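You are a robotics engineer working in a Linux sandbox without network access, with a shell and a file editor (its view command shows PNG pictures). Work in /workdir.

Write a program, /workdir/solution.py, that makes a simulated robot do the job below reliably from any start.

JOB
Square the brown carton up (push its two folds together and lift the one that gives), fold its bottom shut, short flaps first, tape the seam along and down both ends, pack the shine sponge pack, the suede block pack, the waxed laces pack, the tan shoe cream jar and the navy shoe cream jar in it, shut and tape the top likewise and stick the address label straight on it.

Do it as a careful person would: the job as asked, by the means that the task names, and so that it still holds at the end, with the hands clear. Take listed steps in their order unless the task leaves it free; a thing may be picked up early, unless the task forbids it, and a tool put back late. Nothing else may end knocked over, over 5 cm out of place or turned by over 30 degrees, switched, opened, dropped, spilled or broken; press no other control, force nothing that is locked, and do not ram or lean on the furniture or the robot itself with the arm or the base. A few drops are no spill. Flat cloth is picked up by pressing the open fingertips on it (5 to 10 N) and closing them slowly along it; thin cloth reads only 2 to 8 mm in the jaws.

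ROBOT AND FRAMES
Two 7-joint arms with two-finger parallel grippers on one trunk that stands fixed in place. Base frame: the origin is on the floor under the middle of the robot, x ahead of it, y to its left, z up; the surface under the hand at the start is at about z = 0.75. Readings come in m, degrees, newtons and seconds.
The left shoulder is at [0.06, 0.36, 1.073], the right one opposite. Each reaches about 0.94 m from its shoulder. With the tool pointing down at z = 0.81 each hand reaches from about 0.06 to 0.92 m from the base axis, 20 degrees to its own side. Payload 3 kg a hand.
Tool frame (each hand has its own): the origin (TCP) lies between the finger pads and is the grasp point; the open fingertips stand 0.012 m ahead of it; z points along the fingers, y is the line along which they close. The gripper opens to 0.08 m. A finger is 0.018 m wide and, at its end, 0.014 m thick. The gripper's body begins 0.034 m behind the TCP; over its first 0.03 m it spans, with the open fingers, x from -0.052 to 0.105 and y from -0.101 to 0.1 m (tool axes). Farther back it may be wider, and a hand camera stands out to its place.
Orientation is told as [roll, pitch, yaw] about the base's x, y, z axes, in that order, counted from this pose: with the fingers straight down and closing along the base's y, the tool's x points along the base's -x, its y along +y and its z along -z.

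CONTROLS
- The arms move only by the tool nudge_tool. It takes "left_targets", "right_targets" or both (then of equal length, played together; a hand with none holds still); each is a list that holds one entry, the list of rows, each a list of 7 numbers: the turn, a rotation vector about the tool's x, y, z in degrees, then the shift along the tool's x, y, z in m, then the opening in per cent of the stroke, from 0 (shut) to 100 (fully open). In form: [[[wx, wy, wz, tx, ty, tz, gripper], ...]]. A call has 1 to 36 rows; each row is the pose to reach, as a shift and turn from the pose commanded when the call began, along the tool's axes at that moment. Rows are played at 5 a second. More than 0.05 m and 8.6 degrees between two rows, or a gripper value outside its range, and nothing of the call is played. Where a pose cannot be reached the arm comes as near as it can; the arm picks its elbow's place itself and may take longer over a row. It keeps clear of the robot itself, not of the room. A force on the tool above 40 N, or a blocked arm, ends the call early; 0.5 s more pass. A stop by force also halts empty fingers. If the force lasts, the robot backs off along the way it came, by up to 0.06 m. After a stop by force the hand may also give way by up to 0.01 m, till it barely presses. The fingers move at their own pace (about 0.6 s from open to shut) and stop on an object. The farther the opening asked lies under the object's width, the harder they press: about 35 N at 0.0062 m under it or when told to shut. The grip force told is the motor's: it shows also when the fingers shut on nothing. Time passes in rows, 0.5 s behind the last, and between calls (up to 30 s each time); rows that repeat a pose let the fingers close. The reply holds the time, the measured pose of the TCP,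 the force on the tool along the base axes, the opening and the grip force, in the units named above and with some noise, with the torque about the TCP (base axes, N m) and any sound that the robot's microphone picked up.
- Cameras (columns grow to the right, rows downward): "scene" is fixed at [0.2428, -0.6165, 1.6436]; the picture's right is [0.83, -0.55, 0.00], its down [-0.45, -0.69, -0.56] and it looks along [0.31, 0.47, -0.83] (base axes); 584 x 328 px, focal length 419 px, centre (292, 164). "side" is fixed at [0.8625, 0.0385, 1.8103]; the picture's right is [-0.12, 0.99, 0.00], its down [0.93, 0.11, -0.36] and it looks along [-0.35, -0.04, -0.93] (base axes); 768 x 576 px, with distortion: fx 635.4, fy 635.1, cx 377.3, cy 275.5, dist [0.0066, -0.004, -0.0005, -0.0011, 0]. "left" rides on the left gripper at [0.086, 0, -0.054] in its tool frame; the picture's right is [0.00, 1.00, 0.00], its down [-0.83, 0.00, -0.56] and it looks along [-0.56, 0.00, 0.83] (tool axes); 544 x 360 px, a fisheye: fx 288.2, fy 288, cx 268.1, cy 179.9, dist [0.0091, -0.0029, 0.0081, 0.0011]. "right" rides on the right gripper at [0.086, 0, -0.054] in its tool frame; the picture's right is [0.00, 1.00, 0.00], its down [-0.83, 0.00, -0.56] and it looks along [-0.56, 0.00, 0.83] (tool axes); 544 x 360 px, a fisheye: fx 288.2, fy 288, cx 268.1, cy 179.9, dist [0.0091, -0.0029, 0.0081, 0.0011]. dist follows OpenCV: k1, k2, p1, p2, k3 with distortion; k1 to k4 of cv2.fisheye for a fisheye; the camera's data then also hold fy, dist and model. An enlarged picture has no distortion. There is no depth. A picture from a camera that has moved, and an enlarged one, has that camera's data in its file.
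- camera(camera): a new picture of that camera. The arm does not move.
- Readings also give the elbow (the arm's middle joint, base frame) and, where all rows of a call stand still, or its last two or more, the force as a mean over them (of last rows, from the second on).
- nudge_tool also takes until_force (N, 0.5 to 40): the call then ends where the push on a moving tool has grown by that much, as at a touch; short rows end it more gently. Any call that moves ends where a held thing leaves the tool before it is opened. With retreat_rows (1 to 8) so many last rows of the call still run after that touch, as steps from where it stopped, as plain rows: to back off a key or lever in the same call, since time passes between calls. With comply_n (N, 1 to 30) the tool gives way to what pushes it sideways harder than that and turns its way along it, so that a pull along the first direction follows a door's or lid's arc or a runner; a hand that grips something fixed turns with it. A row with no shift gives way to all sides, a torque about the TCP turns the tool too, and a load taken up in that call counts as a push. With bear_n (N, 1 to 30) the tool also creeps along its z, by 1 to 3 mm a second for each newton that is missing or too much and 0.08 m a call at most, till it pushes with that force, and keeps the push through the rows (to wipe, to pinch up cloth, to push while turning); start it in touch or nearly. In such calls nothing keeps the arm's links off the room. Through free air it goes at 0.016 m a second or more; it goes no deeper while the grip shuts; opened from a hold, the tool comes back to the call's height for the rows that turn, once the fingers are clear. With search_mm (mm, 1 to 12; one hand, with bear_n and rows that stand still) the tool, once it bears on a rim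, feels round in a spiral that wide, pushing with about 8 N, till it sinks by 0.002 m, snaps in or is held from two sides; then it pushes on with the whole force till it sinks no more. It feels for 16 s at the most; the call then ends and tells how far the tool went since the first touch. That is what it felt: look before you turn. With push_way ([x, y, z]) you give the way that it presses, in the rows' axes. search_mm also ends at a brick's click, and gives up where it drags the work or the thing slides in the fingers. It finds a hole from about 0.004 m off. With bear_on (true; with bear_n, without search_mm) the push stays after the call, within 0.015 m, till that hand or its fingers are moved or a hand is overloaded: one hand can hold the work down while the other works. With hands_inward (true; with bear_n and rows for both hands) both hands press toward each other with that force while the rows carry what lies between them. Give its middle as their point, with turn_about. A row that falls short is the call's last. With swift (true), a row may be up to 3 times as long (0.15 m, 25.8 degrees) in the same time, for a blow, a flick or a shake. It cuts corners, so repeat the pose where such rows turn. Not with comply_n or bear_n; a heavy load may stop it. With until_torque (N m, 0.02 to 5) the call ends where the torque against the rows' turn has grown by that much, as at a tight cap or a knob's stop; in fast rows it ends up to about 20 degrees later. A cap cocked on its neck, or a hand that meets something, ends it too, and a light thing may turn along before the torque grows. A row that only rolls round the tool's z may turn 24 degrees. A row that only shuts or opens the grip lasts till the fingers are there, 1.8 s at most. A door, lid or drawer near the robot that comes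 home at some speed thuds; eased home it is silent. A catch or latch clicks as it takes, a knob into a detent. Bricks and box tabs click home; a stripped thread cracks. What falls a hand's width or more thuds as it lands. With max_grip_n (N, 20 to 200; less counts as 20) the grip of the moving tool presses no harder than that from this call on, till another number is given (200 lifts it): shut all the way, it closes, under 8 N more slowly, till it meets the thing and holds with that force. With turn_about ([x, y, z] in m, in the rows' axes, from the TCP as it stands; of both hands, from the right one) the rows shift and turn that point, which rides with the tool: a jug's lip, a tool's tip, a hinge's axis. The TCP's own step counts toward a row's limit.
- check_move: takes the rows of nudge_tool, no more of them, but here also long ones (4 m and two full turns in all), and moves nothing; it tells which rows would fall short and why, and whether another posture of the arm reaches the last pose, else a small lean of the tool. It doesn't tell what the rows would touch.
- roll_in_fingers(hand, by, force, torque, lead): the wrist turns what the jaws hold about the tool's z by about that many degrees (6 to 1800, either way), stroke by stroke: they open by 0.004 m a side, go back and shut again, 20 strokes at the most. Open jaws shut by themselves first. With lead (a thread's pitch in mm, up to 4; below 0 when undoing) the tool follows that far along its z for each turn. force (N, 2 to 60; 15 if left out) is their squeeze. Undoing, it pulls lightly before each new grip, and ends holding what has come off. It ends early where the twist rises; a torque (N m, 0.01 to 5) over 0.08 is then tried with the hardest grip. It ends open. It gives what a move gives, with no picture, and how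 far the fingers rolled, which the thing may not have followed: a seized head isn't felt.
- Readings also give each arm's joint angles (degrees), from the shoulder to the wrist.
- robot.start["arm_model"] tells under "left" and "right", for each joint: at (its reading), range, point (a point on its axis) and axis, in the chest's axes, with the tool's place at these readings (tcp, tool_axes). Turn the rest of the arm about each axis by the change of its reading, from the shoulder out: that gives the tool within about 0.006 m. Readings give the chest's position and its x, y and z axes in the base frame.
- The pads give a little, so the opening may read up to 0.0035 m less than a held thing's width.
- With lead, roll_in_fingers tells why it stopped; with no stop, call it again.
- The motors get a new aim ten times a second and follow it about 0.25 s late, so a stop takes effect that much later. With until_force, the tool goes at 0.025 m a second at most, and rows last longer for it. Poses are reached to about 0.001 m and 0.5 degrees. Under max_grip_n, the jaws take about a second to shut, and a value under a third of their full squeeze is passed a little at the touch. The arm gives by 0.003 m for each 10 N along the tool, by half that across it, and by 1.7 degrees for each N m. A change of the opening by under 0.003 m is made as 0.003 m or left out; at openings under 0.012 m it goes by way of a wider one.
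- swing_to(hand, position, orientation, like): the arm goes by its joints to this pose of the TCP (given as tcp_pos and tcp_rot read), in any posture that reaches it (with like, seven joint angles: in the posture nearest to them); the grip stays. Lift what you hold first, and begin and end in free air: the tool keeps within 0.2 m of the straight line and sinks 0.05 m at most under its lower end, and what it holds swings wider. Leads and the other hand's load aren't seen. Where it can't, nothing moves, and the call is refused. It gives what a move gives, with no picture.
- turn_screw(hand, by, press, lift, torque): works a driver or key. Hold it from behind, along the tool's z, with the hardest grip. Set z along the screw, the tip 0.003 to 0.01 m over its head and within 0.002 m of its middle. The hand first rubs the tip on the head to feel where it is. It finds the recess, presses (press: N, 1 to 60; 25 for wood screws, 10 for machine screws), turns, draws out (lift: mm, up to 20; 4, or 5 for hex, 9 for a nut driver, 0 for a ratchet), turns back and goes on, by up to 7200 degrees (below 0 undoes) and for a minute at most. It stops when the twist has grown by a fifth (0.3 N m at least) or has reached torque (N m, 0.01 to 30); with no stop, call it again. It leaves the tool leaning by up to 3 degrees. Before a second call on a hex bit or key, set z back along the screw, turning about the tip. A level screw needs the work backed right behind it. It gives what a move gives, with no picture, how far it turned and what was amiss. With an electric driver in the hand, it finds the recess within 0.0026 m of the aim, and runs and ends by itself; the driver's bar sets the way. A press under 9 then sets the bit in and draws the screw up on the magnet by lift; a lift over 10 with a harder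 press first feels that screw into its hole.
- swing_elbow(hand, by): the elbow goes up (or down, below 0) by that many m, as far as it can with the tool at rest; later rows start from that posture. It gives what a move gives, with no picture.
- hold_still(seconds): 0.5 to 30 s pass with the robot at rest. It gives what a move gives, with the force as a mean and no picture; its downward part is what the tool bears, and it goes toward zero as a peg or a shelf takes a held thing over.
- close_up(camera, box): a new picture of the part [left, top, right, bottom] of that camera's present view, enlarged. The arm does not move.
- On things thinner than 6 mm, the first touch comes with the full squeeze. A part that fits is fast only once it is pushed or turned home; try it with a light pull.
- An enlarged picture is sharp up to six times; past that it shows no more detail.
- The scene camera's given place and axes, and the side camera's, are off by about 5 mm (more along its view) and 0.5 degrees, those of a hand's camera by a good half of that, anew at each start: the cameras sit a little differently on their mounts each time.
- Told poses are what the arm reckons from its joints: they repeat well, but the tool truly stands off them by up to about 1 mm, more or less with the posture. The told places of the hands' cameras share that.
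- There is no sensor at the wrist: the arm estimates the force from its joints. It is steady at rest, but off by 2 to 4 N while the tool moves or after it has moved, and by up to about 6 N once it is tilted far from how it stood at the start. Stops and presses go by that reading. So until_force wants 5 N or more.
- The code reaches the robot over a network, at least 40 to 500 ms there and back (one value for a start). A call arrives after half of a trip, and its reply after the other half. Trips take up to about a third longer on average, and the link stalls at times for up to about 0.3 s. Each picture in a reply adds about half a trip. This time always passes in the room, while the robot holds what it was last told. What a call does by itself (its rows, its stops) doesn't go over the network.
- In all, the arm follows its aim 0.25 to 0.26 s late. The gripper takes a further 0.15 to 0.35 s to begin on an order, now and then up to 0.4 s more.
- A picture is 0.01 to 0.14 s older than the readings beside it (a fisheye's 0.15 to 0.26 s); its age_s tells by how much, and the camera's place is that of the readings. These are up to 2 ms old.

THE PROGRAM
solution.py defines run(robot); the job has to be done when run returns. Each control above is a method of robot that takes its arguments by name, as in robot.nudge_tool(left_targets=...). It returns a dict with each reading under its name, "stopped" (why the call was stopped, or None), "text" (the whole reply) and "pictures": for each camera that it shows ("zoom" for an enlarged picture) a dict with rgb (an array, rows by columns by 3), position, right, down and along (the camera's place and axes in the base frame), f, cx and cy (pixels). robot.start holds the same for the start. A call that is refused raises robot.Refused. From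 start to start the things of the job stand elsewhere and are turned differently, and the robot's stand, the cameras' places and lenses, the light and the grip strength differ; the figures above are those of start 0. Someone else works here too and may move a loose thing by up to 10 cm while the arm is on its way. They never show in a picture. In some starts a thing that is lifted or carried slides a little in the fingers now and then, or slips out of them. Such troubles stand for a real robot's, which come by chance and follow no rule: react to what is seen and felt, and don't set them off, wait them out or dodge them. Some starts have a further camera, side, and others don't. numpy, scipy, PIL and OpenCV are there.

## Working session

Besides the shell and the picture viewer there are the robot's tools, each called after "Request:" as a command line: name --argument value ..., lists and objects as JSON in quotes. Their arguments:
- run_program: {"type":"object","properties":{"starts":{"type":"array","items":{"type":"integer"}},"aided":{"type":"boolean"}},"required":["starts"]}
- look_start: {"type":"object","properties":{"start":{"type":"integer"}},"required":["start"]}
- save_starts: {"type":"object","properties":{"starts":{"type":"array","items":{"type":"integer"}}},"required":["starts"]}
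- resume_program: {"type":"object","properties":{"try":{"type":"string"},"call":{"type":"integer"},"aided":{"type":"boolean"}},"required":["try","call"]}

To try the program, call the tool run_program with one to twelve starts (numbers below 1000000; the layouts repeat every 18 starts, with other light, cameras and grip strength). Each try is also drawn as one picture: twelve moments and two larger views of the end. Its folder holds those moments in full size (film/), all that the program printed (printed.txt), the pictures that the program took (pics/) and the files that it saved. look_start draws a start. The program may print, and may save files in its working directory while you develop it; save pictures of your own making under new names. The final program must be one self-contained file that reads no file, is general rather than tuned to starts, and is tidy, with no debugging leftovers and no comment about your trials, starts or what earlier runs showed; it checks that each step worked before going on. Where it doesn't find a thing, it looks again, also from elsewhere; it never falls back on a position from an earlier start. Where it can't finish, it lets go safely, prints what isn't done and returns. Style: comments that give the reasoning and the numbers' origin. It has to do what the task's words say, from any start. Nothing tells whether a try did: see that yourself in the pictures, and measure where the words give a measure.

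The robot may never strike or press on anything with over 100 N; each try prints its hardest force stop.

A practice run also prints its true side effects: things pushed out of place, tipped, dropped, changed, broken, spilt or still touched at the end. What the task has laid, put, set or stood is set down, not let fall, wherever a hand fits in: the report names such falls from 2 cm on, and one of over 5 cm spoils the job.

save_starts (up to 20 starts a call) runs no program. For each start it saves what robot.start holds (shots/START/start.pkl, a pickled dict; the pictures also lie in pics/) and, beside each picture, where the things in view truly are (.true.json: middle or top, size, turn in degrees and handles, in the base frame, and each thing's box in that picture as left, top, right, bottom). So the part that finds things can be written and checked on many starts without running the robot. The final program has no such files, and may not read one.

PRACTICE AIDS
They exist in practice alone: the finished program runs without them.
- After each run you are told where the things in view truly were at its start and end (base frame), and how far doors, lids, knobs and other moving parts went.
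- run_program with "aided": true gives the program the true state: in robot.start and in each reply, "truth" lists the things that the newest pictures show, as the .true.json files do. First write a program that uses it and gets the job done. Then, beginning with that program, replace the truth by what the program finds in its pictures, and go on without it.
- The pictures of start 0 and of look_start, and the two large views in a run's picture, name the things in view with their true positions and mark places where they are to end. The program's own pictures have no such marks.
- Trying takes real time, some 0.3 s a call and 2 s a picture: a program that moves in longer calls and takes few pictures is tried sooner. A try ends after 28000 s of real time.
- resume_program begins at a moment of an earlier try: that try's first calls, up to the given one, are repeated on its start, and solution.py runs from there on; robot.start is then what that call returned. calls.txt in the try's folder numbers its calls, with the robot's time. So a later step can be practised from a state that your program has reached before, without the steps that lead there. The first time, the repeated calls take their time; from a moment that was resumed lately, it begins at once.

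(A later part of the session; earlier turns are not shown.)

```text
truly, at the start (base frame, m): brown carton middle [0.641, -0.054, 0.752], turned -88.0 degrees; shine sponge pack middle [0.649, 0.208, 0.777], turned -94.0 degrees; brown carton inside top [0.597, -0.055, 0.838], turned -88.0 degrees; suede block pack middle [0.645, 0.313, 0.772], turned 2.0 degrees; waxed laces pack middle [0.543, 0.167, 0.77], turned -1.0 degrees; tan shoe cream jar middle [0.526, 0.325, 0.779], turned -91.0 degrees; navy shoe cream jar middle [0.524, 0.245, 0.779], turned -91.0 degrees; address label middle [0.597, -0.584, 0.834], turned -90.0 degrees; brown carton back bottom flap middle [0.553, -0.227, 0.762], turned to 0.0 degrees (shut 90.0, open 0.0); brown carton back wall middle [0.647, -0.224, 0.762], turned to 178.0 degrees (shut 90.0, open 0.0); order board middle [0.592, 0.249, 0.754], turned -91.0 degrees; brown carton back top flap middle [0.74, -0.221, 0.762], turned to 0.0 degrees (shut 90.0, open 0.0); red tape gun middle [0.672, -0.427, 0.788], turned 0.0 degrees; brown carton front bottom flap middle [0.547, -0.057, 0.752], turned to 0.0 degrees (shut 90.0, open 0.0); brown carton left bottom flap middle [0.55, -0.022, 0.759], turned to 0.0 degrees (shut 90.0, open 0.0); brown carton left wall middle [0.64, -0.019, 0.759], turned to 2.0 degrees (shut 90.0, open 0.0)
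truly, at the end (base frame, m): brown carton middle [0.626, 0.022, 0.802], turned -39.0 degrees; shine sponge pack middle [0.593, -0.021, 0.771], turned -129.0 degrees; brown carton inside top [0.571, -0.045, 0.758], turned -39.0 degrees; suede block pack middle [0.593, -0.022, 0.802], turned 51.0 degrees; waxed laces pack middle [0.593, -0.022, 0.826], turned 51.0 degrees; tan shoe cream jar middle [0.542, -0.084, 0.773], turned -130.0 degrees; navy shoe cream jar middle [0.541, -0.083, 0.813], turned -130.0 degrees; address label middle [0.555, -0.086, 0.855], turned -129.0 degrees; red tape gun middle [0.673, -0.399, 0.788], turned -1.0 degrees; label feeder middle [0.623, -0.584, 0.796], turned -90.0 degrees; tape gun board middle [0.673, -0.513, 0.754], turned -90.0 degrees; order board middle [0.592, 0.249, 0.754], turned -91.0 degrees; brown carton right top flap middle [0.632, -0.096, 0.849], turned to 90.4 degrees (shut 90.0, open 0.0); brown carton back top flap middle [0.545, -0.08, 0.853], turned to 90.2 degrees (shut 90.0, open 0.0); white-bristled dauber middle [0.813, 0.39, 0.764], turned 5.0 degrees
truly, parts that move: brown carton back bottom flap turns from 90 (shut) to 0 (open) degrees: 0 at the start, -3.3 to 90.3 on the way, 90 at the end; brown carton back wall turns from 90 (shut) to 0 (open) degrees: 178 at the start, 45 to 178 on the way, 90.7 at the end; brown carton back top flap turns from 90 (shut) to 0 (open) degrees: 0 at the start, -85.2 to 90.3 on the way, 90.2 at the end; brown carton front bottom flap turns from 90 (shut) to 0 (open) degrees: 0 at the start, 0 to 90.3 on the way, 90 at the end; brown carton left bottom flap turns from 90 (shut) to 0 (open) degrees: 0 at the start, -0.2 to 149.9 on the way, 89.7 at the end; brown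 carton left wall turns from 90 (shut) to 0 (open) degrees: 2 at the start, 2 to 135 on the way, 89.3 at the end; brown carton left top flap turns from 90 (shut) to 0 (open) degrees: 0 at the start, -0.4 to 149.1 on the way, 90 at the end; brown carton front top flap turns from 90 (shut) to 0 (open) degrees: 0 at the start, 0 to 90.3 on the way, 90.2 at the end

start 110: the program ran to its end; ended at 861 s after 414 calls; force stops 0; side effects: none; picture: runs/063_start110/film.png
truly, at the start (base frame, m): brown carton middle [0.626, 0.102, 0.752], turned -90.0 degrees; shine sponge pack middle [0.706, 0.332, 0.777], turned -92.0 degrees; brown carton inside top [0.582, 0.102, 0.838], turned -90.0 degrees; suede block pack middle [0.699, 0.436, 0.772], turned 4.0 degrees; waxed laces pack middle [0.601, 0.287, 0.77], turned 1.0 degrees; tan shoe cream jar middle [0.579, 0.445, 0.779], turned -89.0 degrees; navy shoe cream jar middle [0.58, 0.365, 0.779], turned -89.0 degrees; address label middle [0.66, -0.406, 0.834], turned -91.0 degrees; brown carton back bottom flap middle [0.533, -0.068, 0.762], turned to 0.0 degrees (shut 90.0, open 0.0); order board middle [0.648, 0.371, 0.754], turned -89.0 degrees; brown carton front bottom flap middle [0.532, 0.102, 0.752], turned to 0.0 degrees (shut 90.0, open 0.0); brown carton back wall middle [0.627, -0.068, 0.762], turned to 178.0 degrees (shut 90.0, open 0.0); brown carton left bottom flap middle [0.536, 0.137, 0.759], turned to 0.0 degrees (shut 90.0, open 0.0); brown carton left wall middle [0.626, 0.137, 0.759], turned to 2.0 degrees (shut 90.0, open 0.0); brown carton back top flap middle [0.72, -0.068, 0.762], turned to 0.0 degrees (shut 90.0, open 0.0); black polish dauber middle [0.862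, 0.48, 0.764], turned 10.0 degrees
truly, at the end (base frame, m): brown carton middle [0.657, 0.068, 0.802], turned -41.0 degrees; shine sponge pack middle [0.623, 0.024, 0.771], turned -131.0 degrees; brown carton inside top [0.6, 0.002, 0.758], turned -41.0 degrees; suede block pack middle [0.623, 0.024, 0.802], turned 49.0 degrees; waxed laces pack middle [0.623, 0.024, 0.826], turned 49.0 degrees; tan shoe cream jar middle [0.571, -0.036, 0.773], turned -130.0 degrees; navy shoe cream jar middle [0.571, -0.035, 0.813], turned -131.0 degrees; address label middle [0.66, -0.406, 0.834], turned -91.0 degrees; label feeder middle [0.686, -0.407, 0.796], turned -91.0 degrees; order board middle [0.648, 0.371, 0.754], turned -89.0 degrees; tape gun board middle [0.737, -0.336, 0.754], turned -91.0 degrees; beige rag middle [0.692, -0.619, 0.767], its own corners [[0.703, -0.625, 0.753], [0.775, -0.666, 0.753], [0.624, -0.722, 0.757], [0.62, -0.579, 0.753]], 38% lying open
truly, parts that move: brown carton back bottom flap turns from 90 (shut) to 0 (open) degrees: 0 at the start, -3.3 to 90.3 on the way, 90 at the end; brown carton front bottom flap turns from 90 (shut) to 0 (open) degrees: 0 at the start, 0 to 90.3 on the way, 90 at the end; brown carton back wall turns from 90 (shut) to 0 (open) degrees: 178 at the start, 45 to 178 on the way, 90.7 at the end; brown carton left bottom flap turns from 90 (shut) to 0 (open) degrees: 0 at the start, -0.1 to 147.5 on the way, 89.8 at the end; brown carton left wall turns from 90 (shut) to 0 (open) degrees: 2 at the start, 2 to 135 on the way, 89.3 at the end; brown carton back top flap turns from 90 (shut) to 0 (open) degrees: 0 at the start, -85.1 to 87.5 on the way, 49.4 at the end; brown carton left top flap turns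 from 90 (shut) to 0 (open) degrees: 0 at the start, -1 to 147.9 on the way, 87.8 at the end; brown carton front top flap turns from 90 (shut) to 0 (open) degrees: 0 at the start, 0 to 87 on the way, 49 at the end
Stopped, as the fingers met something on their way. Not done: tape its top, stick the label on.

start 111: the program ran to its end; ended at 792 s after 330 calls; force stops 0; side effects: none; picture: runs/063_start111/film.png
truly, at the start (base frame, m): brown carton middle [0.628, 0.055, 0.752], turned -90.0 degrees; shine sponge pack middle [0.662, 0.28, 0.777], turned -93.0 degrees; brown carton inside top [0.583, 0.055, 0.838], turned -90.0 degrees; suede block pack middle [0.657, 0.385, 0.772], turned 3.0 degrees; waxed laces pack middle [0.557, 0.237, 0.77], turned 0.0 degrees; tan shoe cream jar middle [0.537, 0.395, 0.779], turned -90.0 degrees; navy shoe cream jar middle [0.537, 0.315, 0.779], turned -90.0 degrees; address label middle [0.59, -0.477, 0.834], turned -90.0 degrees; brown carton back wall middle [0.628, -0.115, 0.762], turned to 178.0 degrees (shut 90.0, open 0.0); brown carton right wall middle [0.628, -0.15, 0.755], turned to 2.0 degrees (shut 90.0, open 0.0); red tape gun middle [0.663, -0.32, 0.788], turned 0.0 degrees; brown carton back top flap middle [0.722, -0.115, 0.762], turned to 0.0 degrees (shut 90.0, open 0.0); brown carton back bottom flap middle [0.534, -0.115, 0.762], turned to 0.0 degrees (shut 90.0, open 0.0); brown carton right bottom flap middle [0.538, -0.15, 0.755], turned to -0.0 degrees (shut 90.0, open 0.0); order board middle [0.605, 0.32, 0.754], turned -90.0 degrees; tape gun board middle [0.665, -0.405, 0.754], turned -90.0 degrees
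truly, at the end (base frame, m): brown carton middle [0.667, -0.008, 0.802], turned -89.0 degrees; shine sponge pack middle [0.612, -0.011, 0.772], turned -179.0 degrees; brown carton inside top [0.58, -0.01, 0.758], turned -89.0 degrees; suede block pack middle [0.612, -0.011, 0.803], turned 1.0 degrees; waxed laces pack middle [0.612, -0.011, 0.827], turned 1.0 degrees; tan shoe cream jar middle [0.531, -0.012, 0.773], turned -179.0 degrees; navy shoe cream jar middle [0.537, 0.315, 0.779], turned -90.0 degrees; address label middle [0.59, -0.477, 0.834], turned -90.0 degrees; label feeder middle [0.616, -0.477, 0.796], turned -90.0 degrees; brown carton right top flap middle [0.582, -0.132, 0.892], turned to -0.0 degrees (shut 90.0, open 0.0); brown carton left top flap middle [0.578, 0.111, 0.892], turned to 0.6 degrees (shut 90.0, open 0.0); order board middle [0.605, 0.32, 0.754], turned -90.0 degrees; tape gun board middle [0.665, -0.405, 0.754], turned -90.0 degrees; red tape gun middle [0.664, -0.29, 0.788], turned 0.0 degrees; brown carton right wall middle [0.582, -0.132, 0.802], turned to 89.4 degrees (shut 90.0, open 0.0); black polish dauber middle [0.812, 0.43, 0.764], turned 10.0 degrees
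truly, parts that move: brown carton back wall turns from 90 (shut) to 0 (open) degrees: 178 at the start, 45 to 178 on the way, 90.6 at the end; brown carton right wall turns from 90 (shut) to 0 (open) degrees: 2 at the start, 2 to 135 on the way, 89.4 at the end; brown carton back top flap turns from 90 (shut) to 0 (open) degrees: 0 at the start, -84.9 to 1.3 on the way, -47.8 at the end; brown carton back bottom flap turns from 90 (shut) to 0 (open) degrees: 0 at the start, -3.4 to 90.3 on the way, 90 at the end; brown carton right bottom flap turns from 90 (shut) to 0 (open) degrees: -0 at the start, -0.2 to 148.7 on the way, 89.8 at the end; brown carton left bottom flap turns from 90 (shut) to 0 (open) degrees: 0 at the start, -0.3 to 148.2 on the way, 89.8 at the end; brown carton front bottom flap turns from 90 (shut) to 0 (open) degrees: 0 at the start, 0 to 90.3 on the way, 90.1 at the end; brown carton left wall turns from 90 (shut) to 0 (open) degrees: 2 at the start, 2 to 135 on the way, 89.4 at the end
Stopped, as the tan shoe cream jar was not found. Not done: pack the goods, fold its top shut, tape its top, stick the label on.

start 112: the program ran to its end; ended at 940 s after 440 calls; force stops 0; side effects: none; picture: runs/063_start112/film.png
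truly, at the start (base frame, m): brown carton middle [0.486, 0.07, 0.752], turned -67.0 degrees; shine sponge pack middle [0.565, 0.33, 0.777], turned -93.0 degrees; brown carton inside top [0.445, 0.052, 0.838], turned -67.0 degrees; suede block pack middle [0.56, 0.435, 0.772], turned 3.0 degrees; waxed laces pack middle [0.46, 0.287, 0.77], turned 0.0 degrees; tan shoe cream jar middle [0.44, 0.445, 0.779], turned -90.0 degrees; navy shoe cream jar middle [0.44, 0.365, 0.779], turned -90.0 degrees; address label middle [0.505, -0.476, 0.834], turned -84.0 degrees; order board middle [0.508, 0.37, 0.754], turned -90.0 degrees; brown carton back bottom flap middle [0.465, -0.123, 0.762], turned to 0.0 degrees (shut 90.0, open 0.0); black polish dauber middle [0.712, 0.43, 0.764], turned 10.0 degrees; canvas white lid middle [0.7, 0.31, 0.764], turned -105.0 degrees; brown carton front bottom flap middle [0.399, 0.033, 0.752], turned to 0.0 degrees (shut 90.0, open 0.0); brown carton left bottom flap middle [0.389, 0.067, 0.759], turned to 0.0 degrees (shut 90.0, open 0.0); white-bristled dauber middle [0.713, 0.49, 0.764], turned 5.0 degrees; canvas white tin middle [0.7, 0.31, 0.758], turned -105.0 degrees
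truly, at the end (base frame, m): brown carton middle [0.627, 0.019, 0.802], turned -40.0 degrees; shine sponge pack middle [0.592, -0.025, 0.771], turned -130.0 degrees; suede block pack middle [0.592, -0.025, 0.802], turned 50.0 degrees; waxed laces pack middle [0.593, -0.026, 0.826], turned 50.0 degrees; tan shoe cream jar middle [0.542, -0.086, 0.773], turned -130.0 degrees; navy shoe cream jar middle [0.542, -0.085, 0.813], turned -130.0 degrees; address label middle [0.553, -0.089, 0.855], turned -130.0 degrees; label feeder middle [0.53, -0.473, 0.796], turned -84.0 degrees; red tape gun middle [0.561, -0.286, 0.788], turned 6.0 degrees; tape gun board middle [0.572, -0.397, 0.754], turned -84.0 degrees; order board middle [0.508, 0.37, 0.754], turned -90.0 degrees; black polish dauber middle [0.712, 0.43, 0.764], turned 10.0 degrees; white-bristled dauber middle [0.713, 0.49, 0.764], turned 5.0 degrees; canvas white lid middle [0.7, 0.31, 0.764], turned -105.0 degrees; canvas white tin middle [0.7, 0.31, 0.758], turned -105.0 degrees; brown carton right top flap middle [0.632, -0.099, 0.849], turned to 90.4 degrees (shut 90.0, open 0.0)
truly, parts that move: brown carton back bottom flap turns from 90 (shut) to 0 (open) degrees: 0 at the start, -3.3 to 90.3 on the way, 90 at the end; brown carton front bottom flap turns from 90 (shut) to 0 (open) degrees: 0 at the start, 0 to 90.3 on the way, 90 at the end; brown carton left bottom flap turns from 90 (shut) to 0 (open) degrees: 0 at the start, -0.4 to 149.6 on the way, 89.7 at the end; brown carton left top flap turns from 90 (shut) to 0 (open) degrees: 0 at the start, -1 to 149.6 on the way, 90 at the end; brown carton left wall turns from 90 (shut) to 0 (open) degrees: 2 at the start, 2 to 135 on the way, 89.4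 at the end; brown carton front top flap turns from 90 (shut) to 0 (open) degrees: 0 at the start, 0 to 90.3 on the way, 90.3 at the end; brown carton back wall turns from 90 (shut) to 0 (open) degrees: 178 at the start, 45 to 178 on the way, 90.6 at the end; brown carton right bottom flap turns from 90 (shut) to 0 (open) degrees: -0 at the start, -0.4 to 148.1 on the way, 89.7 at the end

start 113: the program ran to its end; ended at 977 s after 462 calls; force stops 0; side effects: none; picture: runs/063_start113/film.png
truly, at the start (base frame, m): brown carton middle [0.538, 0.111, 0.752], turned -91.0 degrees; shine sponge pack middle [0.554, 0.326, 0.777], turned -96.0 degrees; brown carton inside top [0.494, 0.112, 0.838], turned -91.0 degrees; suede block pack middle [0.555, 0.431, 0.772], turned 0.0 degrees; waxed laces pack middle [0.447, 0.289, 0.77], turned -3.0 degrees; tan shoe cream jar middle [0.436, 0.448, 0.779], turned -93.0 degrees; navy shoe cream jar middle [0.431, 0.368, 0.779], turned -93.0 degrees; address label middle [0.506, -0.399, 0.834], turned -88.0 degrees; brown carton back bottom flap middle [0.441, -0.057, 0.762], turned to 0.0 degrees (shut 90.0, open 0.0); brown carton back wall middle [0.534, -0.059, 0.762], turned to 178.0 degrees (shut 90.0, open 0.0); order board middle [0.499, 0.369, 0.754], turned -93.0 degrees; brown carton back top flap middle [0.628, -0.061, 0.762], turned to 0.0 degrees (shut 90.0, open 0.0); brown carton front bottom flap middle [0.444, 0.113, 0.752], turned to 0.0 degrees (shut 90.0, open 0.0); brown carton left bottom flap middle [0.449, 0.148, 0.759], turned to 0.0 degrees (shut 90.0, open 0.0); brown carton left wall middle [0.539, 0.146, 0.759], turned to 2.0 degrees (shut 90.0, open 0.0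); red tape gun middle [0.576, -0.24, 0.788], turned 2.0 degrees
truly, at the end (base frame, m): brown carton middle [0.63, 0.072, 0.802], turned -40.0 degrees; shine sponge pack middle [0.598, 0.029, 0.771], turned -130.0 degrees; brown carton inside top [0.575, 0.005, 0.758], turned -40.0 degrees; suede block pack middle [0.597, 0.028, 0.802], turned 50.0 degrees; waxed laces pack middle [0.597, 0.027, 0.826], turned 50.0 degrees; tan shoe cream jar middle [0.548, -0.032, 0.773], turned -136.0 degrees; navy shoe cream jar middle [0.547, -0.033, 0.813], turned -133.0 degrees; address label middle [0.566, -0.45, 1.086], turned -159.0 degrees; label feeder middle [0.532, -0.399, 0.796], turned -89.0 degrees; order board middle [0.499, 0.37, 0.754], turned -93.0 degrees; tape gun board middle [0.579, -0.325, 0.754], turned -88.0 degrees; canvas white lid middle [0.7, 0.36, 0.764], turned -105.0 degrees; black polish dauber middle [0.712, 0.48, 0.764], turned 10.0 degrees; canvas white tin middle [0.7, 0.36, 0.758], turned -105.0 degrees; red tape gun middle [0.575, -0.211, 0.788], turned 1.0 degrees; beige rag middle [0.542, -0.619, 0.767], its own corners [[0.553, -0.625, 0.753], [0.625, -0.666, 0.753], [0.474, -0.722, 0.757], [0.47, -0.579, 0.753]], 38% lying open
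truly, parts that move: brown carton back bottom flap turns from 90 (shut) to 0 (open) degrees: 0 at the start, -3.4 to 90.3 on the way, 90 at the end; brown carton back wall turns from 90 (shut) to 0 (open) degrees: 178 at the start, 45 to 178 on the way, 91.3 at the end; brown carton back top flap turns from 90 (shut) to 0 (open) degrees: 0 at the start, -85.6 to 90.3 on the way, 90.2 at the end; brown carton front bottom flap turns from 90 (shut) to 0 (open) degrees: 0 at the start, 0 to 90.3 on the way, 90 at the end; brown carton left bottom flap turns from 90 (shut) to 0 (open) degrees: 0 at the start, -0.2 to 149.5 on the way, 89.8 at the end; brown carton left wall turns from 90 (shut) to 0 (open) degrees: 2 at the start, 2 to 135 on the way, 88.7 at the end; brown carton left top flap turns from 90 (shut) to 0 (open) degrees: 0 at the start, -0.5 to 149.6 on the way, 90 at the end; brown carton front top flap turns from 90 (shut) to 0 (open) degrees: 0 at the start, 0 to 90.3 on the way, 90.3 at the end
Stopped, as the carton has moved. Not done: stick the label on.

start 114: the program ran to its end; ended at 947 s after 413 calls; force stops 0; side effects: none; picture: runs/063_start114/film.png
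truly, at the start (base frame, m): brown carton middle [0.564, 0.044, 0.752], turned -90.0 degrees; shine sponge pack middle [0.662, 0.314, 0.777], turned -91.0 degrees; brown carton inside top [0.519, 0.044, 0.838], turned -90.0 degrees; suede block pack middle [0.652, 0.419, 0.772], turned 5.0 degrees; waxed laces pack middle [0.559, 0.267, 0.77], turned 2.0 degrees; tan shoe cream jar middle [0.532, 0.424, 0.779], turned -88.0 degrees; navy shoe cream jar middle [0.535, 0.344, 0.779], turned -88.0 degrees; address label middle [0.61, -0.461, 0.834], turned -91.0 degrees; brown carton back bottom flap middle [0.471, -0.127, 0.762], turned to 0.0 degrees (shut 90.0, open 0.0); brown carton back wall middle [0.565, -0.126, 0.762], turned to 178.0 degrees (shut 90.0, open 0.0); brown carton front bottom flap middle [0.47, 0.043, 0.752], turned to 0.0 degrees (shut 90.0, open 0.0); brown carton left bottom flap middle [0.473, 0.078, 0.759], turned to 0.0 degrees (shut 90.0, open 0.0); brown carton left wall middle [0.563, 0.079, 0.759], turned to 2.0 degrees (shut 90.0, open 0.0); brown carton back top flap middle [0.659, -0.125, 0.762], turned to 0.0 degrees (shut 90.0, open 0.0); brown carton front top flap middle [0.657, 0.045, 0.752], turned to 0.0 degrees (shut 90.0, open 0.0); brown carton left top flap middle [0.653, 0.08, 0.759], turned to 0.0 degrees (shut 90.0, open 0.0)
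truly, at the end (base frame, m): brown carton middle [0.629, 0.017, 0.802], turned -39.0 degrees; shine sponge pack middle [0.598, -0.028, 0.772], turned -129.0 degrees; brown carton inside top [0.575, -0.05, 0.758], turned -39.0 degrees; suede block pack middle [0.597, -0.028, 0.802], turned 51.0 degrees; waxed laces pack middle [0.598, -0.028, 0.826], turned 51.0 degrees; tan shoe cream jar middle [0.547, -0.09, 0.773], turned -122.0 degrees; navy shoe cream jar middle [0.547, -0.09, 0.813], turned -127.0 degrees; address label middle [0.61, -0.461, 0.834], turned -91.0 degrees; label feeder middle [0.636, -0.461, 0.796], turned -91.0 degrees; order board middle [0.602, 0.352, 0.754], turned -88.0 degrees; tape gun board middle [0.686, -0.39, 0.754], turned -91.0 degrees; red tape gun middle [0.686, -0.28, 0.788], turned -1.0 degrees; brown carton back top flap middle [0.543, -0.094, 0.881], turned to 50.5 degrees (shut 90.0, open 0.0); brown carton right top flap middle [0.636, -0.101, 0.849], turned to 89.9 degrees (shut 90.0, open 0.0); black polish dauber middle [0.812, 0.43, 0.764], turned 10.0 degrees; brown carton back wall middle [0.522, -0.12, 0.802], turned to 91.0 degrees (shut 90.0, open 0.0)
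truly, parts that move: brown carton back bottom flap turns from 90 (shut) to 0 (open) degrees: 0 at the start, -3.3 to 90.3 on the way, 90 at the end; brown carton back wall turns from 90 (shut) to 0 (open) degrees: 178 at the start, 45 to 178 on the way, 91 at the end; brown carton front bottom flap turns from 90 (shut) to 0 (open) degrees: 0 at the start, 0 to 90.3 on the way, 90 at the end; brown carton left bottom flap turns from 90 (shut) to 0 (open) degrees: 0 at the start, -0.4 to 148.2 on the way, 89.8 at the end; brown carton left wall turns from 90 (shut) to 0 (open) degrees: 2 at the start, 2 to 135 on the way, 89 at the end; brown carton back top flap turns from 90 (shut) to 0 (open) degrees: 0 at the start, -85.5 to 88.7 on the way, 50.5 at the end; brown carton front top flap turns from 90 (shut) to 0 (open) degrees: 0 at the start, 0 to 86.1 on the way, 48.8 at the end; brown carton left top flap turns from 90 (shut) to 0 (open) degrees: 0 at the start, -0.7 to 148.4 on the way, 88.4 at the end
Stopped, as the fingers met something on their way. Not done: tape its top, stick the label on.
```

```bash
cd /workdir; ls; ls dev src; wc -l src/*.py; cat dev/b.sh; cat dev/logs.sh
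```

```text
__pycache__
dev
log.txt
pics
runs
shots
solution.py
src
start0
tmp
dev:
ak.py
b.sh
base.py
cam.py
dry.py
dry2.py
e1.py
e10.py
e11.py
e12.py
e13.py
e14.py
e15.py
e16.py
e17.py
e18.py
e19.py
e2.py
e20.py
e21.py
e22.py
e23.py
e24.py
e25.py
e26.py
e27.py
e28.py
e3.py
e4.py
e5.py
e6.py
e7.py
e8.py
e9.py
gun.py
job.py
kin.py
last.sh
logs.sh
mont.py
old
see.py
sweep.py
t_truth.py
tail.py
views.py

src:
a_core.py
b_see.py
c_moves.py
d_job.py
  309 src/a_core.py
  463 src/b_see.py
  513 src/c_moves.py
  291 src/d_job.py
 1576 total
#!/bin/bash
# usage: b.sh final | b.sh dev [from upto [run]] ; extra dev code in tmp/extra.py if EXTRA=1
cd /workdir; cat src/a_core.py src/b_see.py src/c_moves.py src/d_job.py > solution.py
if [ "$1" != final ]; then
  cat dev/tail.py >> solution.py; S=""
  [ -n "$4" ] && S=$(base64 -w0 runs/$4/state$2.pkl) && grep "=== step $2 " runs/$4/log.txt
  echo "FROM, UPTO, STATE = ${2:-0}, ${3:-99}, '$S'" >> solution.py
  [ -n "$EXTRA" ] && cat $EXTRA >> solution.py
fi
python3 -m py_compile solution.py && echo built $@
#!/bin/bash
# usage: logs.sh nruns|run... : G=regex N=lines W=width
cd /workdir
if [[ "$1" =~ ^[0-9]{1,2}$ ]]; then RS=$(ls -d runs/* | sort -V | tail -$1); else RS=$(for r in "$@"; do ls -d runs/$r*; done); fi
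for R in $RS; do echo "== $R"; grep -E "${G:-SEE|SLOW|FAULT|STOP|REFUSED|===|\(fit|Error|places|line [0-9]}" $R/log.txt | grep -vE "${X:-^$}" | sed -E "${Q:-s/ q \[[^]]*\]//g}; s/ cpu=[0-9.]+$//" | cut -c1-${W:-220} | tail -${N:-200}; done
date +%T
```

```bash
cd /workdir; cat src/a_core.py
```

```text
"""Make up a carton, pack the order in it, tape it shut and label it.

The flat carton is opened on its side, stood on its head, squared, shut and taped. Then it is turned
over, packed, shut, taped and labelled. All things are found with the two hand cameras. The robot
looks before each step, once more from just above the work, and again afterwards; a step that did
not take is repeated from what is seen then.
"""
import itertools
import math
import time
from functools import partial
from typing import NamedTuple

import cv2
import numpy as np
from scipy import optimize
from scipy.spatial.transform import Rotation


# ---------------------------------------------------------------------------------------------
# Small geometry helpers (metres and degrees, base frame)
# ---------------------------------------------------------------------------------------------

def V(*values):
    return np.array(values, float)


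X, Y, Z = np.eye(3)
DOWN = np.diag([-1.0, 1.0, -1.0])       # tool axes at roll = pitch = yaw = 0


def sind(a):
    return math.sin(math.radians(a))


def cosd(a):
    return math.cos(math.radians(a))


def norm(v):
    return float(np.linalg.norm(v))


def unit(v):
    return np.asarray(v, float) / np.linalg.norm(v)


def ramp(v, lo, hi):
    """0 below lo, 1 above hi, linear between."""
    return min(1.0, max(0.0, (v - lo) / (hi - lo)))


def wrap(a, period=360.0):
    return (a + period / 2) % period - period / 2


def heading(yaw):
    return V(cosd(yaw), sind(yaw), 0)


def at(p, z):
    """The point above or below p at height z."""
    return V(p[0], p[1], z)


def rot(axis, deg):
    return Rotation.from_rotvec(unit(axis) * math.radians(deg)).as_matrix()


def angle_between(A, B):
    return math.degrees(Rotation.from_matrix(A.T @ B).magnitude())


def hand(fingers, camera):
    """Tool axes with the fingers along `fingers` and the camera's side (tool x) toward `camera`."""
    z = unit(fingers)
    x = unit(camera - z * (camera @ z))
    return np.column_stack([x, np.cross(z, x), z])


def leaning(toward, deg):
    """Direction of the fingers when the wrist leans by deg from upright toward `toward`."""
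    return -toward * sind(deg) - Z * cosd(deg)


# ---------------------------------------------------------------------------------------------
# The arms
# ---------------------------------------------------------------------------------------------

HANDS = ('left', 'right')
SIDE = {'left': 1, 'right': -1}
SHOULDER = {h: V(0.06, 0.36 * SIDE[h], 1.073) for h in HANDS}
# Link vectors as they follow from robot.start['arm_model']; the left arm reads joints 1, 3, 5, 7 mirrored.
UPPER_ARM, FOREARM, WRIST_TO_TCP = V(0.0825, 0, 0.316), V(-0.0825, 0, 0.384), V(-0.088, 0, 0.2071)
JOINT_SIGN = {'left': V(-1, 1, -1, 1, -1, 1, -1), 'right': np.ones(7)}
JOINT_RANGE = V((-164, 164), (-99, 99), (-164, 164), (6, 174), (-164, 164), (-33, 179), (-209, 119))
TIP = 0.012             # fingertips ahead of the TCP
FINGER_HALF = 0.009     # half a finger's width (tool x)
FINGER_THICK = 0.014    # a finger's thickness at its end (tool y)
PER_CENT = 0.0008       # of the gripper's stroke
PARK = {h: V(0.55, 0.42 * SIDE[h], 1.13) for h in HANDS}    # out to its side, over everything


def Ry(a):
    return V((math.cos(a), 0, math.sin(a)), (0, 1, 0), (-math.sin(a), 0, math.cos(a)))


def Rz(a):
    return V((math.cos(a), -math.sin(a), 0), (math.sin(a), math.cos(a), 0), (0, 0, 1))


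def postures(h, p, R, swivel):
    """The joint angles that reach a pose with the elbow at this swivel (0 is elbow up, 90 is out
    to its side). For each angle of joint 7 the wrist and the elbow follow in closed form; the
    angles sought are those at which the axes of joints 5 and 6 come out square to each other."""
    a, b = norm(UPPER_ARM), norm(FOREARM)
    bend = [math.atan2(v[0], v[2]) for v in (UPPER_ARM, FOREARM)]

    def links(q7):
        R6 = R @ Rz(-q7)
        reach = p - R6 @ WRIST_TO_TCP - SHOULDER[h]
        far = norm(reach)
        if not 0.15 < far < a + b - 0.002:
            return None
        along = reach / far
        up = unit(Z - along * along[2])
        out = up * cosd(swivel) - SIDE[h] * np.cross(along, up) * sind(swivel)
        rise = math.acos((a * a + far * far - b * b) / (2 * a * far))
        upper, axis = along * math.cos(rise) + out * math.sin(rise), np.cross(out, along)
        R3 = np.column_stack([np.cross(axis, upper), axis, upper]) @ Ry(-bend[0])
        q4 = math.acos((far * far - a * a - b * b) / (2 * a * b)) + bend[0] - bend[1]
        return R3, q4, (R3 @ Ry(q4)).T @ R6

    grid = np.radians(np.arange(-210.0, 211.0, 4.0))
    skew = [found and found[2][2, 1] for found in map(links, grid)]
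    for i in range(len(grid) - 1):
        if skew[i] is None or skew[i + 1] is None or skew[i] * skew[i + 1] > 0:
            continue
        q7 = grid[i] + (grid[i + 1] - grid[i]) * skew[i] / (skew[i] - skew[i + 1])
        R3, q4, W = links(q7)
        for s in (1, -1):
            q = [math.atan2(s * R3[1, 2], s * R3[0, 2]), s * math.acos(np.clip(R3[2, 2], -1, 1)),
                 math.atan2(s * R3[2, 1], -s * R3[2, 0]), q4, math.atan2(-W[0, 1], W[1, 1]),
                 math.atan2(-W[2, 0], W[2, 2]), q7]
            q = np.degrees(q) * JOINT_SIGN[h]
            if np.all(q > JOINT_RANGE[:, 0] + 4) and np.all(q < JOINT_RANGE[:, 1] - 4) and abs(q[0]) < 140:
                yield q


class Failed(Exception):
    """A step did not work; the text says why."""


class Moved(Failed):
    """A thing is no longer where it was seen."""


class Dropped(Failed):
    """A thing has slipped out of the jaws."""


class Rig:
    """Keeps the pose last commanded for each hand and turns base-frame poses into rows."""

    def __init__(self, robot):
        self.robot = robot
        self.last = robot.start
        self.p, self.R, self.g = {}, {}, {}
        for h in HANDS:
            self.sync(h)
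            self.g[h] = min(100.0, self.width(h) / PER_CENT)

    def pos(self, h):
        return V(*self.last[h + '_tcp_pos'])

    def axes(self, h):
        return Rotation.from_euler('xyz', self.last[h + '_tcp_rot'], degrees=True).as_matrix() @ DOWN

    def force(self, h):
        return V(*self.last[h + '_ft_force'])

    def torque(self, h):
        return V(*self.last[h + '_torque'])

    def width(self, h):
        return self.last[h + '_grip_width']

    def sync(self, h):
        self.p[h], self.R[h] = self.pos(h), self.axes(h)

    def wait(self, seconds):
        self.last = self.robot.hold_still(seconds=seconds)

    def play(self, paths, **options):
        """One nudge_tool call. Returns why it stopped, which only a guarded move may."""
        rows = {h + '_targets': [[[float(v) for v in np.r_[
            np.degrees(Rotation.from_matrix(self.R[h].T @ R).as_rotvec()), self.R[h].T @ (p - self.p[h]), g]]
            for p, R, g in path]] for h, path in paths.items()}
        self.last = self.robot.nudge_tool(**rows, **options)
        stopped = self.last['stopped']
        short = False
        for h, path in paths.items():
            self.p[h], self.R[h], self.g[h] = path[-1]
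            # A loaded arm gives way (0.003 m per 10 N, 1.7 degrees per N m); more than that is a miss.
            miss = norm(self.pos(h) - self.p[h]) - 0.0004 * norm(self.force(h))
            turn_miss = angle_between(self.axes(h), self.R[h]) - 2 * norm(self.torque(h))
            if stopped or 'bear_n' in options:
                self.sync(h)
            elif miss > 0.005 or turn_miss > 3:
                self.sync(h)
                short = short or miss > 0.015 or turn_miss > 6
        if stopped and 'left the tool' in stopped:
            raise Dropped('a thing slipped out of the jaws')
        if short or (stopped and 'until_force' not in options):
            raise Failed(f'a move did not get through ({stopped or "it fell short"})')
        return stopped

    def go(self, left=None, right=None, step=0.04, turn=7.0, hold=0, **options):
        """Move one hand or both in step through waypoints (position, axes, opening); None keeps a
        part. step and turn are the most that one row (0.2 s) may do; hold repeats the last row."""
        ways = {h: w if isinstance(w, list) else [w] for h, w in zip(HANDS, (left, right)) if w is not None}
        now = {h: (self.p[h], self.R[h], self.g[h]) for h in ways}
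        paths = {h: [] for h in ways}
        for i in range(max(len(w) for w in ways.values())):
            goal, spin, count = {}, {}, 1
            for h, way in ways.items():
                given = tuple(way[min(i, len(way) - 1)]) + (None,) * 3
                goal[h] = tuple(old if new is None else new for old, new in zip(now[h], given))
                spin[h] = Rotation.from_matrix(now[h][1].T @ goal[h][1]).as_rotvec()
                count = max(count, math.ceil(norm(goal[h][0] - now[h][0]) / step - 1e-6),
                            math.ceil(math.degrees(norm(spin[h])) / turn - 1e-6))
            for h in ways:
                for k in np.arange(1, count + 1) / count:
                    paths[h].append((now[h][0] + (goal[h][0] - now[h][0]) * k,
                                     now[h][1] @ Rotation.from_rotvec(spin[h] * k).as_matrix(), goal[h][2]))
            now = goal
        for path in paths.values():
            path += path[-1:] * hold
        for first in range(0, len(path), 36):
            stopped = self.play({h: rows[first:first + 36] for h, rows in paths.items()}, **options)
            if stopped:
                return stopped
        return None

    def follow(self, steps, **options):
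        """As go, through a list of {hand: waypoint}."""
        return self.go(**{h: [step[h] for step in steps] for h in steps[0]}, **options)

    def swing(self, h, p, R, swivel, detour=True):
        """Go by the joints, in free air, into the posture with this swivel and the wrist bent the
        usual way: the moves that follow then stay clear of the joints' ends and of a straight wrist."""
        found = [(abs(off) + 2 * max(0, 15 - q[5]) + max(0, 10 - q[1]), q)
                 for off in (0, -8, 8, -16, 16, -30, 30, -45) for q in postures(h, p, R, swivel + off)]
        if not found:
            raise Failed('a pose is out of reach')
        like = min(found, key=lambda f: f[0])[1]
        rpy = Rotation.from_matrix(R @ DOWN.T).as_euler('xyz', degrees=True)
        try:
            self.last = self.robot.swing_to(hand=h, position=p.tolist(), orientation=rpy.tolist(), like=like.tolist())
        except self.robot.Refused as why:
            if not detour:
                raise Failed(f'a swing was refused ({why})') from why
            self.swing(h, PARK[h] + Z * 0.1, DOWN, 50, False)
            return self.swing(h, p, R, swivel, False)
        self.p[h], self.R[h] = p, R
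        if self.last['stopped'] or norm(self.pos(h) - p) > 0.01:
            self.sync(h)
            raise Failed('a swing did not get through')

    def elbow(self, h, joint2):
        """With the tool at rest, raise or lower the elbow till joint 2 reads about this (90 is level)."""
        by = UPPER_ARM[2] * (cosd(joint2) - cosd(abs(self.last[h + '_joint angles'][1])))
        if abs(by) > 0.012:
            self.last = self.robot.swing_elbow(hand=h, by=by)

    def swing_both(self, poses, swivel):
        for h in HANDS:
            self.swing(h, *poses[h][:2], swivel)

    def park(self, h):
        if norm(self.p[h] - PARK[h]) > 0.01:
            self.swing(h, PARK[h], DOWN, 55)

    def reach(self, h, p, R=None):
        """The last bit of the way to a thing, guarded. 10 N is well over the force reading's error."""
        if self.go(**{h: (p, R)}, step=0.01, until_force=10):
            raise Failed('the fingers met something on their way')

    def holds(self, h, width):
        """The pads give by up to 0.0035 m, but shut on nothing the jaws read under 0.001."""
        return max(0.0015, width - 0.005) < self.width(h) < width + 0.004

    def expect(self, h, width, what):
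        if not self.holds(h, width):
            raise Dropped(f'{what} is not in the jaws')

    def set_down(self, *hands):
        """Lower whatever hangs in these hands till it stands."""
        drop = min(self.p[h][2] for h in hands) - TABLE - 0.04
        self.go(**{h: (self.p[h] - Z * drop,) for h in hands}, step=0.005, until_force=8)

    def release(self):
        self.go(**{h: (None, None, min(100, (self.width(h) + 0.02) / PER_CENT)) for h in HANDS}, hold=3)

    def rise(self, h):
        """Back out along the fingers, then up over the highest flap."""
        back = self.p[h] - self.R[h][:, 2] * 0.05
        if self.p[h][2] < 1.08:
            self.go(**{h: [(back,), (at(back, max(back[2], 1.08)),)]}, step=0.02)
```

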